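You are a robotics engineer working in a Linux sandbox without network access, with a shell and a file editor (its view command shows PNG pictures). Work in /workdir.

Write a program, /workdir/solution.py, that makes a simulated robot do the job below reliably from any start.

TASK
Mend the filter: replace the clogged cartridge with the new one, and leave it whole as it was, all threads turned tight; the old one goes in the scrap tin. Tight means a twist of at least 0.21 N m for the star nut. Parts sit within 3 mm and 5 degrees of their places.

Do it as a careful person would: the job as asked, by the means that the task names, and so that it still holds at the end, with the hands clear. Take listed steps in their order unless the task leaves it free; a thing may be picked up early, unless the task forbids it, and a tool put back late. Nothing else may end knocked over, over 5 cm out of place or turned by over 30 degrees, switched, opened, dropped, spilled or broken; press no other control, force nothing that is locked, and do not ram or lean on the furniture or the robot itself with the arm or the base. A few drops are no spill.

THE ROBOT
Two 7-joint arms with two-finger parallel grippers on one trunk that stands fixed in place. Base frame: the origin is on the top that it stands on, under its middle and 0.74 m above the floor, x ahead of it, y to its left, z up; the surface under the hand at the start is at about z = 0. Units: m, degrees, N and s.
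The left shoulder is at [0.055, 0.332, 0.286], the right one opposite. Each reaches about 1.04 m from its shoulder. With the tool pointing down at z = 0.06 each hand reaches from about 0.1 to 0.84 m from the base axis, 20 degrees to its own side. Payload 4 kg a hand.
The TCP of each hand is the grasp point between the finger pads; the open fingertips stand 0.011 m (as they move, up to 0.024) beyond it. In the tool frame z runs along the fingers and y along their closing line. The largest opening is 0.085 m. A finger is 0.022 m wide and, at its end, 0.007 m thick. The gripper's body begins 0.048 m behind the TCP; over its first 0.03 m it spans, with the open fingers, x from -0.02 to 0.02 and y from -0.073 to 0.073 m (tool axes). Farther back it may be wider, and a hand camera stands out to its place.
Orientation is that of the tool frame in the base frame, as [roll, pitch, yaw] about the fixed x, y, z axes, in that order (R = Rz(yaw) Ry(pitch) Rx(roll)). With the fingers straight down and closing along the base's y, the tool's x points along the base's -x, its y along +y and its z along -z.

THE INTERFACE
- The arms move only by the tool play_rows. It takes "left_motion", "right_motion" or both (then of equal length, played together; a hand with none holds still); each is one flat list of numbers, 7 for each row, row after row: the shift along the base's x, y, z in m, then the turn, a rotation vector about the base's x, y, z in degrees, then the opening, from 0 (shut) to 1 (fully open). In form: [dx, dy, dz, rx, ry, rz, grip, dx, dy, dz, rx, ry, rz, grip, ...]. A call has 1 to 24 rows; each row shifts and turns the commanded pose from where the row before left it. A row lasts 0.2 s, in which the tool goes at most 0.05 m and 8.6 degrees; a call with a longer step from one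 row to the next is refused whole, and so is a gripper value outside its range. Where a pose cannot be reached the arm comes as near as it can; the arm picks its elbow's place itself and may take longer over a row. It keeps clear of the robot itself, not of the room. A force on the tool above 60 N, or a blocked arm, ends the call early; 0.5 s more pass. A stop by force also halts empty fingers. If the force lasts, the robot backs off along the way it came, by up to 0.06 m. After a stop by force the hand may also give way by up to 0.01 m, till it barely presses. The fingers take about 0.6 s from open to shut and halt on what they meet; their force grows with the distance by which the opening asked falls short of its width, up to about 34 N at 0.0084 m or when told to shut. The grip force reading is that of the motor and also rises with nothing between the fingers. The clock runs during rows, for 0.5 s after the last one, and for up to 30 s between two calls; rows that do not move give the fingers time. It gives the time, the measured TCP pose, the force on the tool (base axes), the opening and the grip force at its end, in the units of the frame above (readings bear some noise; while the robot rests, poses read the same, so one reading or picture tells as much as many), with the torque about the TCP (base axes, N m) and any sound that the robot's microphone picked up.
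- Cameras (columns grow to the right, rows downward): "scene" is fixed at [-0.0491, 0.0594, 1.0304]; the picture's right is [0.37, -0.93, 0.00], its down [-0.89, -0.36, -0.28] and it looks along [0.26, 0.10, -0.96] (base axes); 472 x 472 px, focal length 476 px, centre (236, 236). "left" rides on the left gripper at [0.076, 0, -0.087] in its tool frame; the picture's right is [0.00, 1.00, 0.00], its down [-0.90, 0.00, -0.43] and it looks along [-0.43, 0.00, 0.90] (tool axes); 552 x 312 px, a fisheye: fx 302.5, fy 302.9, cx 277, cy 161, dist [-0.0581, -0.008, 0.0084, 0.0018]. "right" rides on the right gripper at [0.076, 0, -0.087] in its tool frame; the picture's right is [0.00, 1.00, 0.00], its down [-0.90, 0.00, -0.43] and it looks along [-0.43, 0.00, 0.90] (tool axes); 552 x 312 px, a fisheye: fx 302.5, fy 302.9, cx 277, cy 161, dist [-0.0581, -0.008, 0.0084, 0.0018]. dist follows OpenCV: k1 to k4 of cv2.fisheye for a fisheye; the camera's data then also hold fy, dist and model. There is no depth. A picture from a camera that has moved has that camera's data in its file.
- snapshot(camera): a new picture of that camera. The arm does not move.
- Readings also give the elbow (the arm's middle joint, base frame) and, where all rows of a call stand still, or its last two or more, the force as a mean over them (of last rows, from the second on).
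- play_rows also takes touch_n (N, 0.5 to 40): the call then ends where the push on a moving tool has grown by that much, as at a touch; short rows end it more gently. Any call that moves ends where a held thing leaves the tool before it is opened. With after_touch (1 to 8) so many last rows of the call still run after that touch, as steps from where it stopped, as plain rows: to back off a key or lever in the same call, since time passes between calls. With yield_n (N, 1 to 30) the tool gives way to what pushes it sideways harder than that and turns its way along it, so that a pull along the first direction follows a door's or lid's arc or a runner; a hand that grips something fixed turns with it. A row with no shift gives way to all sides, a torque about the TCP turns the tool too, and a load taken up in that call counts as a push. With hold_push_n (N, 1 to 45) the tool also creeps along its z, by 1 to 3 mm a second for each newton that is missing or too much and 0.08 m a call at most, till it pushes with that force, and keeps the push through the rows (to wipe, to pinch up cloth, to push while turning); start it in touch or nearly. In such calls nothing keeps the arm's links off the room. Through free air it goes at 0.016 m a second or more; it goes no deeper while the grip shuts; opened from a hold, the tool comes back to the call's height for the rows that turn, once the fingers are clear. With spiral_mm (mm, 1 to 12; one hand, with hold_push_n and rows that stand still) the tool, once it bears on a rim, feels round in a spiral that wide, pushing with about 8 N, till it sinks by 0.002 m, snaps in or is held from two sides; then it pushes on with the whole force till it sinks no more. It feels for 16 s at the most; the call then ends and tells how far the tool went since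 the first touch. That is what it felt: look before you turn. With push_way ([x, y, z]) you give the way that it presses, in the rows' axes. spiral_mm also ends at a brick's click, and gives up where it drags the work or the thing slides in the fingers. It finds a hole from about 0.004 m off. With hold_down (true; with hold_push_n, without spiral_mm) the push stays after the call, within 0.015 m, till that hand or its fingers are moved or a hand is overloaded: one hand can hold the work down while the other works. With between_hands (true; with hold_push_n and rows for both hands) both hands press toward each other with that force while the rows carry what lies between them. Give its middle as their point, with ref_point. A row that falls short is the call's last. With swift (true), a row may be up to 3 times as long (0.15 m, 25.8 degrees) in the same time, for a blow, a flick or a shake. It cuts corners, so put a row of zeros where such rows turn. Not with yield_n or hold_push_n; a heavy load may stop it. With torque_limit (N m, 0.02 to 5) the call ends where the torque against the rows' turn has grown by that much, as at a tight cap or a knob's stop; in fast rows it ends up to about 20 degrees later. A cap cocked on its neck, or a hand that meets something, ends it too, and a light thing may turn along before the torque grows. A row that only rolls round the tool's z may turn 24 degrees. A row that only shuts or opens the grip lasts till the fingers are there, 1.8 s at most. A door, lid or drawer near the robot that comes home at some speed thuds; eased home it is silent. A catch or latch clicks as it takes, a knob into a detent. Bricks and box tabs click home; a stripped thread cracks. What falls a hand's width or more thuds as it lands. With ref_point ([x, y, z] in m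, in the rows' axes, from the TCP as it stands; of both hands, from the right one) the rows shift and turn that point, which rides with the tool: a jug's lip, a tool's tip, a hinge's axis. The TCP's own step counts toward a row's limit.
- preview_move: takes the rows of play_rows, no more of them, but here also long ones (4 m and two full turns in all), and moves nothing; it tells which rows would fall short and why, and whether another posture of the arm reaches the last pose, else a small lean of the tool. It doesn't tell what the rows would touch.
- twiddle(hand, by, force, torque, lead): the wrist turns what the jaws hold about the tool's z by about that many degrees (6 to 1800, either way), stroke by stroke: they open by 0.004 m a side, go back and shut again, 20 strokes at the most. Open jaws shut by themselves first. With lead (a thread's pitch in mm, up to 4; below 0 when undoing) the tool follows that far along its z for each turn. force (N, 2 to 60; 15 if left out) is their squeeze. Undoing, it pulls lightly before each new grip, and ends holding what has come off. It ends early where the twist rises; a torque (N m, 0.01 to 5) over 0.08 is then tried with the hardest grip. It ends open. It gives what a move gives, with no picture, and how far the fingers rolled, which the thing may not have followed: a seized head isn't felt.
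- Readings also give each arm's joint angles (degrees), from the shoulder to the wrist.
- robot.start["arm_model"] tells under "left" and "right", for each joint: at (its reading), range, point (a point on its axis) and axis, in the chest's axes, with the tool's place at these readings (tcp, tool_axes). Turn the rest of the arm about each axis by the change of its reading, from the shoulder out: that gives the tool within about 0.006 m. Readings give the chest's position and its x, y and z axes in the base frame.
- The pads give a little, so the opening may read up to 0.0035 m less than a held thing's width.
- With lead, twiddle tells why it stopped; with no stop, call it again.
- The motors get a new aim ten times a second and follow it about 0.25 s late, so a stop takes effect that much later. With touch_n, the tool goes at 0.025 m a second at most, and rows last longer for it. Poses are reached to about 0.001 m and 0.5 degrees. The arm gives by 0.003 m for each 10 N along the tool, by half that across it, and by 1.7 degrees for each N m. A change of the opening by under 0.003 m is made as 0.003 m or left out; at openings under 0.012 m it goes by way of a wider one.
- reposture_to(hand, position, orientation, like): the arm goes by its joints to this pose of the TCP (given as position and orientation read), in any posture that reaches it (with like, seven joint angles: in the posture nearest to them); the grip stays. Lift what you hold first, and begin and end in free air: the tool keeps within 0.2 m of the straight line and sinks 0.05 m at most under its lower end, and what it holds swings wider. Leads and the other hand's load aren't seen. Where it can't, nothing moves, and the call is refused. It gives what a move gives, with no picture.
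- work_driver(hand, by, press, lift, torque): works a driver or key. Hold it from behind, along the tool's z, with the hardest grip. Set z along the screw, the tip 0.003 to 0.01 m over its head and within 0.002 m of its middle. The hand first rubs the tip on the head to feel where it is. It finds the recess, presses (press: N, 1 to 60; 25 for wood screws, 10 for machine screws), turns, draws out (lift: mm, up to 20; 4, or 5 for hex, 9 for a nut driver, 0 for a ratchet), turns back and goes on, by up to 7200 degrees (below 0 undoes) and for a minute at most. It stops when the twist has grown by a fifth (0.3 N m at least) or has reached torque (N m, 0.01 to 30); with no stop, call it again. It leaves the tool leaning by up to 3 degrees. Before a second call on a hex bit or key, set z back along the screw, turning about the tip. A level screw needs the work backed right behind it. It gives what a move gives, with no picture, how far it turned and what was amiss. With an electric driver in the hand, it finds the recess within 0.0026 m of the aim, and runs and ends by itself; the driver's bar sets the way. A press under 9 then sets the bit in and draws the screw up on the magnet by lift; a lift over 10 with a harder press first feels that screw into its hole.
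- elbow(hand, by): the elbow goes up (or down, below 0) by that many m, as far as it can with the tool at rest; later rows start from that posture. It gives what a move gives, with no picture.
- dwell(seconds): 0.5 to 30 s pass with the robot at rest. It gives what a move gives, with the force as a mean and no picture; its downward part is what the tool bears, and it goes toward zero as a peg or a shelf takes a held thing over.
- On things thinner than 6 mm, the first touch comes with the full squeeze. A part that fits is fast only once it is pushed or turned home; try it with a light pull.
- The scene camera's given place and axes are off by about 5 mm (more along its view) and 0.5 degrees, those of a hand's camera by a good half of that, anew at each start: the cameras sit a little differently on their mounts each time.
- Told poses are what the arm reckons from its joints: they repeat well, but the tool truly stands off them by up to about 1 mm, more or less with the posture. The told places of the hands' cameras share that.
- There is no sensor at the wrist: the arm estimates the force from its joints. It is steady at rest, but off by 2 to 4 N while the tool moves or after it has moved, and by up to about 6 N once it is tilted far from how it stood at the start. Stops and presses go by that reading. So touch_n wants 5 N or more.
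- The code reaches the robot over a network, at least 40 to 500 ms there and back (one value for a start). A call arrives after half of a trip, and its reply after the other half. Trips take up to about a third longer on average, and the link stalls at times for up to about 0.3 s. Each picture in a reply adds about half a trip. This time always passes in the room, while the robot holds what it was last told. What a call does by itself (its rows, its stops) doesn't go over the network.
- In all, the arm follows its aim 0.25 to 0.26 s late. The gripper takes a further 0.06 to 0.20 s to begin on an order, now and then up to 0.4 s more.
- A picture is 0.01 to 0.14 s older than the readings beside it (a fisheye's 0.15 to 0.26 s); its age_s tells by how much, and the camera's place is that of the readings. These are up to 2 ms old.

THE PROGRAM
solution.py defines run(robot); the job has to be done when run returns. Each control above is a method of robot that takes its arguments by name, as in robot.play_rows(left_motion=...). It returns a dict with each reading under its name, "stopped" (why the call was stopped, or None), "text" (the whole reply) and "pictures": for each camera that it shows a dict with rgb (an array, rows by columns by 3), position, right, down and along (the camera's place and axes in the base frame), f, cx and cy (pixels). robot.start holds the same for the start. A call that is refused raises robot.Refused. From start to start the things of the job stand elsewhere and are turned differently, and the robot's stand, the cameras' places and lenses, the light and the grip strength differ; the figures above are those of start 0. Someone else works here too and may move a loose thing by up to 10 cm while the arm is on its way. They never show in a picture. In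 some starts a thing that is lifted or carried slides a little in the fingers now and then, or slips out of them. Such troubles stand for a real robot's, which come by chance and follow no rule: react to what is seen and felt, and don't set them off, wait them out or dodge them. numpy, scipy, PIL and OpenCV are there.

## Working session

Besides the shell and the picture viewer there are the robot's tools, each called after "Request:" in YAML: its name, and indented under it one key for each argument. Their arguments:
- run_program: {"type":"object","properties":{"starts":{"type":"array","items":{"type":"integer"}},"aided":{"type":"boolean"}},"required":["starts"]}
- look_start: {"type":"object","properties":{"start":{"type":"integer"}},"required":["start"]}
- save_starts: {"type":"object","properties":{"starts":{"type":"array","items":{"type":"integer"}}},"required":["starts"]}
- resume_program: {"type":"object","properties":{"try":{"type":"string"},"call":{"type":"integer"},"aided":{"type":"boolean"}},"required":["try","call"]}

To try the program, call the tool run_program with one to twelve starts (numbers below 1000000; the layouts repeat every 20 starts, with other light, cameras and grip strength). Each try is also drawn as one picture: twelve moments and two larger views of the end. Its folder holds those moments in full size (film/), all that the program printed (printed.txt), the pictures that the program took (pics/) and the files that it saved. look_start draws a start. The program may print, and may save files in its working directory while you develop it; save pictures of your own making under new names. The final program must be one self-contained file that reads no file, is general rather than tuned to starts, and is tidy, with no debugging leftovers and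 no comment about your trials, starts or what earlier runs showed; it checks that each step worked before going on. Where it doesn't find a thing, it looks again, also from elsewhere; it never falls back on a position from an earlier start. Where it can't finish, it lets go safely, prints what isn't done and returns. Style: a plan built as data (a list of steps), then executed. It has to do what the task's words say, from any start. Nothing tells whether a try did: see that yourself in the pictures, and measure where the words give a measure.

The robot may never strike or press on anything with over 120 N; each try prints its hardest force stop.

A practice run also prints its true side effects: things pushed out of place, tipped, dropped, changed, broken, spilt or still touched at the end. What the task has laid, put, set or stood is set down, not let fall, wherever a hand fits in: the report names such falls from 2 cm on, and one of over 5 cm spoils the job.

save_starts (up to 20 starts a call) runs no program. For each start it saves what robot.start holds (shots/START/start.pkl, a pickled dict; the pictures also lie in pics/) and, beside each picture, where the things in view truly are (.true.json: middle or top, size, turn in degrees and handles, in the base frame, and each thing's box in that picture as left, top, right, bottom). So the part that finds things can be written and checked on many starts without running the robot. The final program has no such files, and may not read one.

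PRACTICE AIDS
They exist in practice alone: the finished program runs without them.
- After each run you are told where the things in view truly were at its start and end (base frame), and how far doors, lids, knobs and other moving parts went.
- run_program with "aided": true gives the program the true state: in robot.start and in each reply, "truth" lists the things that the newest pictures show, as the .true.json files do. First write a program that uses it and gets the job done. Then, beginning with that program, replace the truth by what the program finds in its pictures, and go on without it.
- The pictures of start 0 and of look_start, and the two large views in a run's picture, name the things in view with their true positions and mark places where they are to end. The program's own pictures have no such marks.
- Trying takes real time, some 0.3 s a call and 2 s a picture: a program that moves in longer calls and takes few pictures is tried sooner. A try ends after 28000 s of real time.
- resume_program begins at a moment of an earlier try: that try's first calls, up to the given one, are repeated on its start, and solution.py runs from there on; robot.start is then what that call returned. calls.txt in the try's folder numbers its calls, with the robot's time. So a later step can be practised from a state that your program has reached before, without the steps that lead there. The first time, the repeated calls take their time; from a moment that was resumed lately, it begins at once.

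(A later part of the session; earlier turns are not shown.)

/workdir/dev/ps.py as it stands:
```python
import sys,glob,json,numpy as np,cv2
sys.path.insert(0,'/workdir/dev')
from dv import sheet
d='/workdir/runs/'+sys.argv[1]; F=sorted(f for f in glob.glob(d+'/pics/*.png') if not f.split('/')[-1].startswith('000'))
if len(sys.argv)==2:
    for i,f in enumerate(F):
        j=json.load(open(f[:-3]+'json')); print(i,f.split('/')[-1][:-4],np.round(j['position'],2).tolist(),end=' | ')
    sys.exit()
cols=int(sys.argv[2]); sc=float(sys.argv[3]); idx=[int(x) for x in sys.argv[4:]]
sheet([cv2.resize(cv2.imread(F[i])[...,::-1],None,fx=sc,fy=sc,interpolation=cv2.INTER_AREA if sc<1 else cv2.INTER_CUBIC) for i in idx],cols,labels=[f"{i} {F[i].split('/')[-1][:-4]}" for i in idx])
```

Request:
run_program:
  starts: [150,133,152,153,154,155,156,157,158,159,160,161]

```text
start 150: the program ran to its end; ended at 959 s after 436 calls; force stops 0; side effects: none; picture: runs/041_start150/film.png
truly, at the start (base frame, m): new cartridge middle [0.377, -0.256, 0.049], turned -162.0 degrees; clear sleeve middle [0.36, -0.1, 0.087], turned -90.0 degrees; filter head middle [0.36, -0.1, 0.155], turned -90.0 degrees; star nut middle [0.36, -0.042, 0.163], turned -90.0 degrees; star nut middle [0.36, -0.158, 0.163], turned -90.0 degrees; clogged cartridge middle [0.36, -0.1, 0.087], turned -90.0 degrees; flt scrap top [0.304, 0.224, 0.004], turned -65.0 degrees; wine filter leaflet middle [0.585, -0.174, 0.133], turned -101.0 degrees; scrap tin middle [0.304, 0.224, 0.02], turned -65.0 degrees
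truly, at the end (base frame, m): new cartridge middle [0.36, -0.1, 0.087], turned -41.0 degrees; clear sleeve middle [0.36, -0.1, 0.087], turned -89.0 degrees; filter head middle [0.361, -0.099, 0.156], turned -90.0 degrees; star nut middle [0.36, -0.042, 0.163], turned 91.0 degrees; star nut middle [0.36, -0.158, 0.163], turned 18.0 degrees; clogged cartridge middle [0.304, 0.226, 0.053], turned -120.0 degrees; flt scrap top [0.304, 0.224, 0.004], turned -65.0 degrees
The filter is mended.

start 133: the program ran to its end; ended at 1090 s after 446 calls; force stops 0; side effects: none; picture: runs/041_start133/film.png
truly, at the start (base frame, m): new cartridge middle [0.402, -0.244, 0.049], turned 107.0 degrees; clear sleeve middle [0.31, -0.15, 0.087], turned -90.0 degrees; filter head middle [0.31, -0.15, 0.155], turned -90.0 degrees; star nut middle [0.31, -0.092, 0.163], turned -90.0 degrees; star nut middle [0.31, -0.208, 0.163], turned -90.0 degrees; clogged cartridge middle [0.31, -0.15, 0.087], turned -90.0 degrees; flt scrap top [0.424, 0.18, 0.004], turned -85.0 degrees; wine filter leaflet middle [0.56, -0.248, 0.133], turned -94.0 degrees; scrap tin middle [0.424, 0.18, 0.02], turned -85.0 degrees
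truly, at the end (base frame, m): new cartridge middle [0.31, -0.15, 0.087], turned 168.0 degrees; clear sleeve middle [0.31, -0.15, 0.087], turned -60.0 degrees; filter head middle [0.31, -0.15, 0.156], turned -89.0 degrees; star nut middle [0.31, -0.092, 0.163], turned -145.0 degrees; star nut middle [0.31, -0.208, 0.163], turned 52.0 degrees; clogged cartridge middle [0.42, 0.163, 0.053], turned -156.0 degrees; flt scrap top [0.424, 0.18, 0.004], turned -85.0 degrees
The filter is mended.

start 152: the program ran to its end; ended at 1244 s after 489 calls; force stops 0; side effects: none; picture: runs/041_start152/film.png
truly, at the start (base frame, m): new cartridge middle [0.209, 0.073, 0.049], turned 171.0 degrees; clear sleeve middle [0.31, 0.1, 0.087], turned -90.0 degrees; filter head middle [0.31, 0.1, 0.155], turned -90.0 degrees; star nut middle [0.31, 0.158, 0.163], turned -90.0 degrees; star nut middle [0.31, 0.042, 0.163], turned -90.0 degrees; clogged cartridge middle [0.31, 0.1, 0.087], turned -90.0 degrees; flt scrap top [0.227, 0.355, 0.004], turned -107.0 degrees; wine filter leaflet middle [0.516, 0.116, 0.133], turned -90.0 degrees
truly, at the end (base frame, m): new cartridge middle [0.311, 0.1, 0.087], turned 142.0 degrees; clear sleeve middle [0.31, 0.101, 0.087], turned -60.0 degrees; filter head middle [0.31, 0.101, 0.156], turned -90.0 degrees; star nut middle [0.31, 0.158, 0.163], turned 103.0 degrees; star nut middle [0.31, 0.042, 0.163], turned 21.0 degrees; clogged cartridge middle [0.227, 0.349, 0.053], turned -1.0 degrees; flt scrap top [0.227, 0.355, 0.004], turned -107.0 degrees; scrap tin middle [0.227, 0.355, 0.02], turned -107.0 degrees
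fit the sleeve: the sleeve slipped out of the fingers
The filter is mended.

start 153: the program ran to its end; ended at 1038 s after 447 calls; force stops 0; side effects: none; picture: runs/041_start153/film.png
truly, at the start (base frame, m): new cartridge middle [0.402, -0.244, 0.049], turned 107.0 degrees; clear sleeve middle [0.31, -0.15, 0.087], turned -90.0 degrees; filter head middle [0.31, -0.15, 0.155], turned -90.0 degrees; star nut middle [0.31, -0.092, 0.163], turned -90.0 degrees; star nut middle [0.31, -0.208, 0.163], turned -90.0 degrees; clogged cartridge middle [0.31, -0.15, 0.087], turned -90.0 degrees; flt scrap top [0.424, 0.18, 0.004], turned -85.0 degrees; scrap tin middle [0.424, 0.18, 0.02], turned -85.0 degrees; wine filter leaflet middle [0.56, -0.248, 0.133], turned -94.0 degrees
truly, at the end (base frame, m): new cartridge middle [0.31, -0.15, 0.087], turned 167.0 degrees; clear sleeve middle [0.31, -0.15, 0.087], turned -60.0 degrees; filter head middle [0.31, -0.15, 0.156], turned -91.0 degrees; star nut middle [0.31, -0.092, 0.163], turned -93.0 degrees; star nut middle [0.31, -0.208, 0.163], turned -22.0 degrees; clogged cartridge middle [0.426, 0.163, 0.053], turned -120.0 degrees; flt scrap top [0.424, 0.18, 0.004], turned -85.0 degrees
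The filter is mended.

start 154: the program ran to its end; ended at 1082 s after 428 calls; force stops 0; side effects: none; picture: runs/041_start154/film.png
truly, at the start (base frame, m): new cartridge middle [0.315, -0.228, 0.049], turned -87.0 degrees; clear sleeve middle [0.31, -0.05, 0.087], turned -90.0 degrees; filter head middle [0.31, -0.05, 0.155], turned -90.0 degrees; star nut middle [0.31, 0.008, 0.163], turned -90.0 degrees; star nut middle [0.31, -0.108, 0.163], turned -90.0 degrees; clogged cartridge middle [0.31, -0.05, 0.087], turned -90.0 degrees; flt scrap top [0.252, 0.269, 0.004], turned -94.0 degrees; wine filter leaflet middle [0.484, -0.182, 0.133], turned -89.0 degrees; scrap tin middle [0.252, 0.269, 0.02], turned -94.0 degrees
truly, at the end (base frame, m): new cartridge middle [0.31, -0.05, 0.087], turned -27.0 degrees; clear sleeve middle [0.31, -0.049, 0.087], turned -60.0 degrees; filter head middle [0.311, -0.049, 0.156], turned -90.0 degrees; star nut middle [0.31, 0.008, 0.163], turned -4.0 degrees; star nut middle [0.31, -0.108, 0.163], turned 57.0 degrees; clogged cartridge middle [0.255, 0.249, 0.053], turned -120.0 degrees; flt scrap top [0.252, 0.269, 0.004], turned -94.0 degrees
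The filter is mended.

start 155: the program ran to its end; ended at 1133 s after 451 calls; force stops 0; side effects: none; picture: runs/041_start155/film.png
truly, at the start (base frame, m): new cartridge middle [0.472, -0.251, 0.049], turned 127.0 degrees; clear sleeve middle [0.31, -0.05, 0.087], turned -90.0 degrees; filter head middle [0.31, -0.05, 0.155], turned -90.0 degrees; star nut middle [0.31, 0.008, 0.163], turned -90.0 degrees; star nut middle [0.31, -0.108, 0.163], turned -90.0 degrees; clogged cartridge middle [0.31, -0.05, 0.087], turned -90.0 degrees; flt scrap top [0.269, 0.126, 0.004], turned -78.0 degrees; wine filter leaflet middle [0.567, 0.067, 0.133], turned -85.0 degrees; scrap tin middle [0.269, 0.126, 0.02], turned -78.0 degrees
truly, at the end (base frame, m): new cartridge middle [0.31, -0.05, 0.087], turned -143.0 degrees; clear sleeve middle [0.31, -0.049, 0.087], turned -120.0 degrees; filter head middle [0.309, -0.049, 0.156], turned -90.0 degrees; star nut middle [0.31, 0.008, 0.163], turned 28.0 degrees; star nut middle [0.31, -0.108, 0.163], turned 29.0 degrees; clogged cartridge middle [0.269, 0.13, 0.053], turned -126.0 degrees; flt scrap top [0.269, 0.126, 0.004], turned -78.0 degrees
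The filter is mended.

start 156: the program ran to its end; ended at 1025 s after 430 calls; force stops 0; side effects: none; picture: runs/041_start156/film.png
truly, at the start (base frame, m): new cartridge middle [0.261, -0.103, 0.049], turned 85.0 degrees; clear sleeve middle [0.36, 0.0, 0.087], turned -90.0 degrees; filter head middle [0.36, 0.0, 0.155], turned -90.0 degrees; star nut middle [0.36, 0.058, 0.163], turned -90.0 degrees; star nut middle [0.36, -0.058, 0.163], turned -90.0 degrees; clogged cartridge middle [0.36, 0.0, 0.087], turned -90.0 degrees; flt scrap top [0.466, 0.311, 0.004], turned -62.0 degrees; wine filter leaflet middle [0.559, -0.049, 0.133], turned -78.0 degrees; scrap tin middle [0.466, 0.311, 0.02], turned -62.0 degrees
truly, at the end (base frame, m): new cartridge middle [0.36, 0.0, 0.087], turned -155.0 degrees; clear sleeve middle [0.36, 0.0, 0.087], turned -90.0 degrees; filter head middle [0.36, -0.001, 0.156], turned -91.0 degrees; star nut middle [0.36, 0.058, 0.163], turned 23.0 degrees; star nut middle [0.36, -0.058, 0.163], turned -92.0 degrees; clogged cartridge middle [0.467, 0.315, 0.053], turned 0.0 degrees; flt scrap top [0.466, 0.311, 0.004], turned -62.0 degrees
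The filter is mended.

start 157: the program ran to its end; ended at 993 s after 446 calls; force stops 0; side effects: none; picture: runs/041_start157/film.png
truly, at the start (base frame, m): new cartridge middle [0.264, -0.21, 0.049], turned -121.0 degrees; clear sleeve middle [0.31, -0.05, 0.087], turned -90.0 degrees; filter head middle [0.31, -0.05, 0.155], turned -90.0 degrees; star nut middle [0.31, 0.008, 0.163], turned -90.0 degrees; star nut middle [0.31, -0.108, 0.163], turned -90.0 degrees; clogged cartridge middle [0.31, -0.05, 0.087], turned -90.0 degrees; flt scrap top [0.237, 0.188, 0.004], turned -61.0 degrees; wine filter leaflet middle [0.551, -0.088, 0.133], turned -90.0 degrees; scrap tin middle [0.237, 0.188, 0.02], turned -61.0 degrees
truly, at the end (base frame, m): new cartridge middle [0.309, -0.05, 0.087], turned -60.0 degrees; clear sleeve middle [0.31, -0.05, 0.087], turned -90.0 degrees; filter head middle [0.31, -0.05, 0.156], turned -90.0 degrees; star nut middle [0.31, 0.008, 0.163], turned 54.0 degrees; star nut middle [0.31, -0.108, 0.163], turned -35.0 degrees; clogged cartridge middle [0.24, 0.187, 0.053], turned -121.0 degrees; flt scrap top [0.237, 0.188, 0.004], turned -61.0 degrees
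The filter is mended.

start 158: the program ran to its end; ended at 1136 s after 485 calls; force stops 0; side effects: none; picture: runs/041_start158/film.png
truly, at the start (base frame, m): new cartridge middle [0.343, -0.089, 0.049], turned 91.0 degrees; clear sleeve middle [0.36, 0.05, 0.087], turned -90.0 degrees; filter head middle [0.36, 0.05, 0.155], turned -90.0 degrees; star nut middle [0.36, 0.108, 0.163], turned -90.0 degrees; star nut middle [0.36, -0.008, 0.163], turned -90.0 degrees; clogged cartridge middle [0.36, 0.05, 0.087], turned -90.0 degrees; flt scrap top [0.389, 0.405, 0.004], turned -56.0 degrees; wine filter leaflet middle [0.606, -0.043, 0.133], turned -98.0 degrees
truly, at the end (base frame, m): new cartridge middle [0.36, 0.05, 0.087], turned 61.0 degrees; clear sleeve middle [0.36, 0.05, 0.087], turned -150.0 degrees; filter head middle [0.36, 0.05, 0.156], turned -90.0 degrees; star nut middle [0.36, 0.108, 0.163], turned 82.0 degrees; star nut middle [0.36, -0.008, 0.163], turned -99.0 degrees; clogged cartridge middle [0.385, 0.403, 0.053], turned 0.0 degrees; scrap tin middle [0.389, 0.405, 0.02], turned -56.0 degrees
fit the head: the head slipped out of the fingers
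The filter is mended.

start 159: the program ran to its end; ended at 1098 s after 448 calls; force stops 0; side effects: none; picture: runs/041_start159/film.png
truly, at the start (base frame, m): new cartridge middle [0.253, -0.224, 0.049], turned 39.0 degrees; clear sleeve middle [0.36, 0.1, 0.087], turned -90.0 degrees; filter head middle [0.36, 0.1, 0.155], turned -90.0 degrees; star nut middle [0.36, 0.158, 0.163], turned -90.0 degrees; star nut middle [0.36, 0.042, 0.163], turned -90.0 degrees; clogged cartridge middle [0.36, 0.1, 0.087], turned -90.0 degrees; flt scrap top [0.402, 0.414, 0.004], turned -82.0 degrees; wine filter leaflet middle [0.575, 0.073, 0.133], turned -78.0 degrees; scrap tin middle [0.402, 0.414, 0.02], turned -82.0 degrees
truly, at the end (base frame, m): new cartridge middle [0.361, 0.1, 0.087], turned 9.0 degrees; clear sleeve middle [0.36, 0.1, 0.087], turned -120.0 degrees; filter head middle [0.361, 0.1, 0.156], turned -90.0 degrees; star nut middle [0.36, 0.158, 0.163], turned 94.0 degrees; star nut middle [0.36, 0.042, 0.163], turned -47.0 degrees; clogged cartridge middle [0.396, 0.412, 0.053], turned 29.0 degrees; flt scrap top [0.402, 0.414, 0.004], turned -82.0 degrees; scrap tin middle [0.402, 0.414, 0.02], turned -82.0 degrees
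The filter is mended.

start 160: the program ran to its end; ended at 1606 s after 646 calls; force stops 0; side effects: none; picture: runs/041_start160/film.png
truly, at the start (base frame, m): new cartridge middle [0.204, -0.147, 0.049], turned -167.0 degrees; clear sleeve middle [0.31, 0.05, 0.087], turned -90.0 degrees; filter head middle [0.31, 0.05, 0.155], turned -90.0 degrees; star nut middle [0.31, 0.108, 0.163], turned -90.0 degrees; star nut middle [0.31, -0.008, 0.163], turned -90.0 degrees; clogged cartridge middle [0.31, 0.05, 0.087], turned -90.0 degrees; flt scrap top [0.232, 0.348, 0.004], turned -53.0 degrees; wine filter leaflet middle [0.535, 0.167, 0.133], turned -103.0 degrees; scrap tin middle [0.232, 0.348, 0.02], turned -53.0 degrees
truly, at the end (base frame, m): new cartridge middle [0.31, 0.05, 0.087], turned 163.0 degrees; clear sleeve middle [0.31, 0.05, 0.087], turned -9.0 degrees; filter head middle [0.309, 0.05, 0.156], turned -90.0 degrees; star nut middle [0.31, 0.108, 0.163], turned 15.0 degrees; star nut middle [0.31, -0.008, 0.163], turned 23.0 degrees; clogged cartridge middle [0.234, 0.344, 0.053], turned 0.0 degrees; flt scrap top [0.232, 0.348, 0.004], turned -53.0 degrees; scrap tin middle [0.232, 0.348, 0.02], turned -53.0 degrees
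fit the sleeve: the sleeve slipped out of the fingers
fit the sleeve: the sleeve slipped out of the fingers
fit the head: the head slipped out of the fingers
The filter is mended.

start 161: the program ran to its end; ended at 2033 s after 738 calls; force stops 0; side effects: none; picture: runs/041_start161/film.png
truly, at the start (base frame, m): new cartridge middle [0.236, -0.272, 0.049], turned 19.0 degrees; clear sleeve middle [0.36, 0.0, 0.087], turned -90.0 degrees; filter head middle [0.36, 0.0, 0.155], turned -90.0 degrees; star nut middle [0.36, 0.058, 0.163], turned -90.0 degrees; star nut middle [0.36, -0.058, 0.163], turned -90.0 degrees; clogged cartridge middle [0.36, 0.0, 0.087], turned -90.0 degrees; flt scrap top [0.287, 0.247, 0.004], turned -60.0 degrees; wine filter leaflet middle [0.579, 0.066, 0.133], turned -84.0 degrees; scrap tin middle [0.287, 0.247, 0.02], turned -60.0 degrees
truly, at the end (base frame, m): new cartridge middle [0.36, 0.0, 0.087], turned 77.0 degrees; clear sleeve middle [0.073, -0.037, 0.029], turned 166.0 degrees; filter head middle [0.396, -0.395, 0.019], turned 180.0 degrees; star nut middle [0.446, -0.271, 0.009], turned -88.0 degrees; star nut middle [0.394, -0.194, 0.009], turned -21.0 degrees; clogged cartridge middle [0.298, 0.23, 0.053], turned -90.0 degrees; flt scrap top [0.287, 0.247, 0.004], turned -60.0 degrees
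fit the sleeve: the sleeve slipped out of the fingers
fit the sleeve: the sleeve is nowhere to be seen
fit the sleeve: the sleeve is nowhere to be seen
fit the sleeve: the sleeve is nowhere to be seen
fit the sleeve: the sleeve is nowhere to be seen
fit the sleeve: the sleeve is nowhere to be seen
Not done: fit the sleeve; fit the head; fit the left star nut; fit the right star nut; turn the right star nut snug; turn the left star nut snug; turn the right star nut tight; turn the left star nut tight; take the hands clear
```

View /workdir/runs/041_start161/film.png

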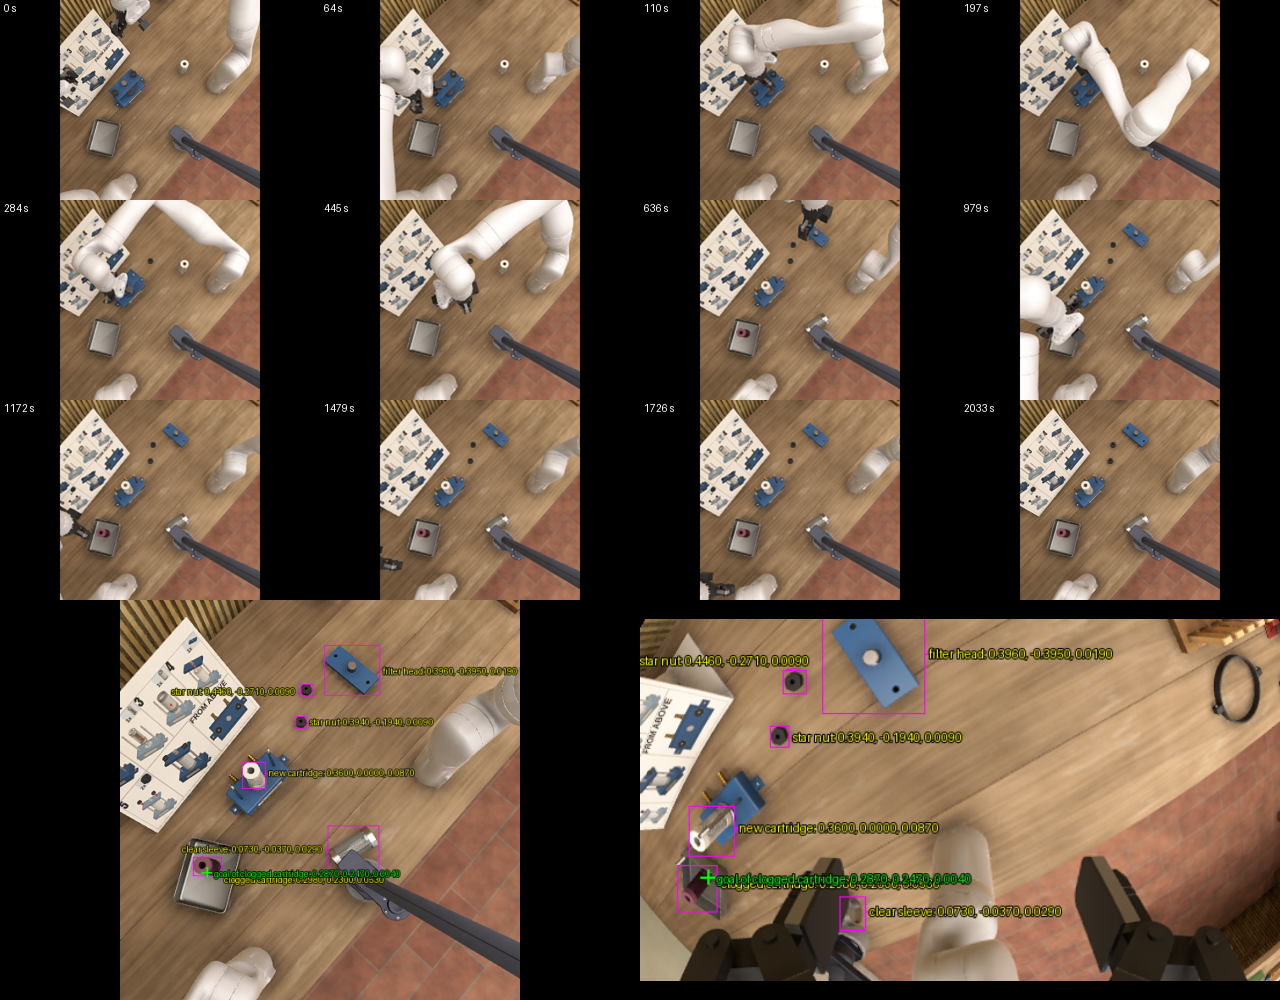

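```bash
cd /workdir; cmp solution.py dev/sol_v6.py && echo same; python dev/ps.py 041_start161 | tr '|' '\n' | sed -n 60,86p | tr '\n' '|'
```

```text
same
 59 301_right [0.25, 0.07, 0.24] | 60 307_right [0.26, 0.07, 0.19] | 61 317_left [0.14, 0.01, 0.51] | 62 319_left [0.25, -0.06, 0.51] | 63 321_left [0.26, 0.07, 0.51] | 64 326_right [0.32, 0.06, 0.34] | 65 332_right [0.11, 0.14, 0.34] | 66 335_right [0.16, -0.14, 0.51] | 67 339_right [0.33, -0.36, 0.51] | 68 345_left [0.16, 0.14, 0.51] | 69 348_left [0.33, 0.36, 0.51] | 70 353_left [0.45, 0.21, 0.4] | 71 356_left [0.56, 0.25, 0.34] | 72 360_left [0.55, 0.49, 0.34] | 73 364_left [0.44, 0.48, 0.34] | 74 374_right [0.34, 0.14, 0.34] | 75 377_right [0.48, -0.15, 0.51] | 76 379_right [0.33, 0.03, 0.51] | 77 382_right [0.33, -0.33, 0.51] | 78 385_left [0.48, 0.15, 0.51] | 79 388_left [0.33, -0.03, 0.51] | 80 390_left [0.33, 0.17, 0.51] | 81 393_left [0.19, 0.18, 0.34] | 82 398_left [0.41, 0.12, 0.34] | 83 402_left [0.47, 0.35, 0.34] | 84 407_left [0.24, 0.4, 0.34] | 85 412_left [0.43, 0.17, 0.4] |
```

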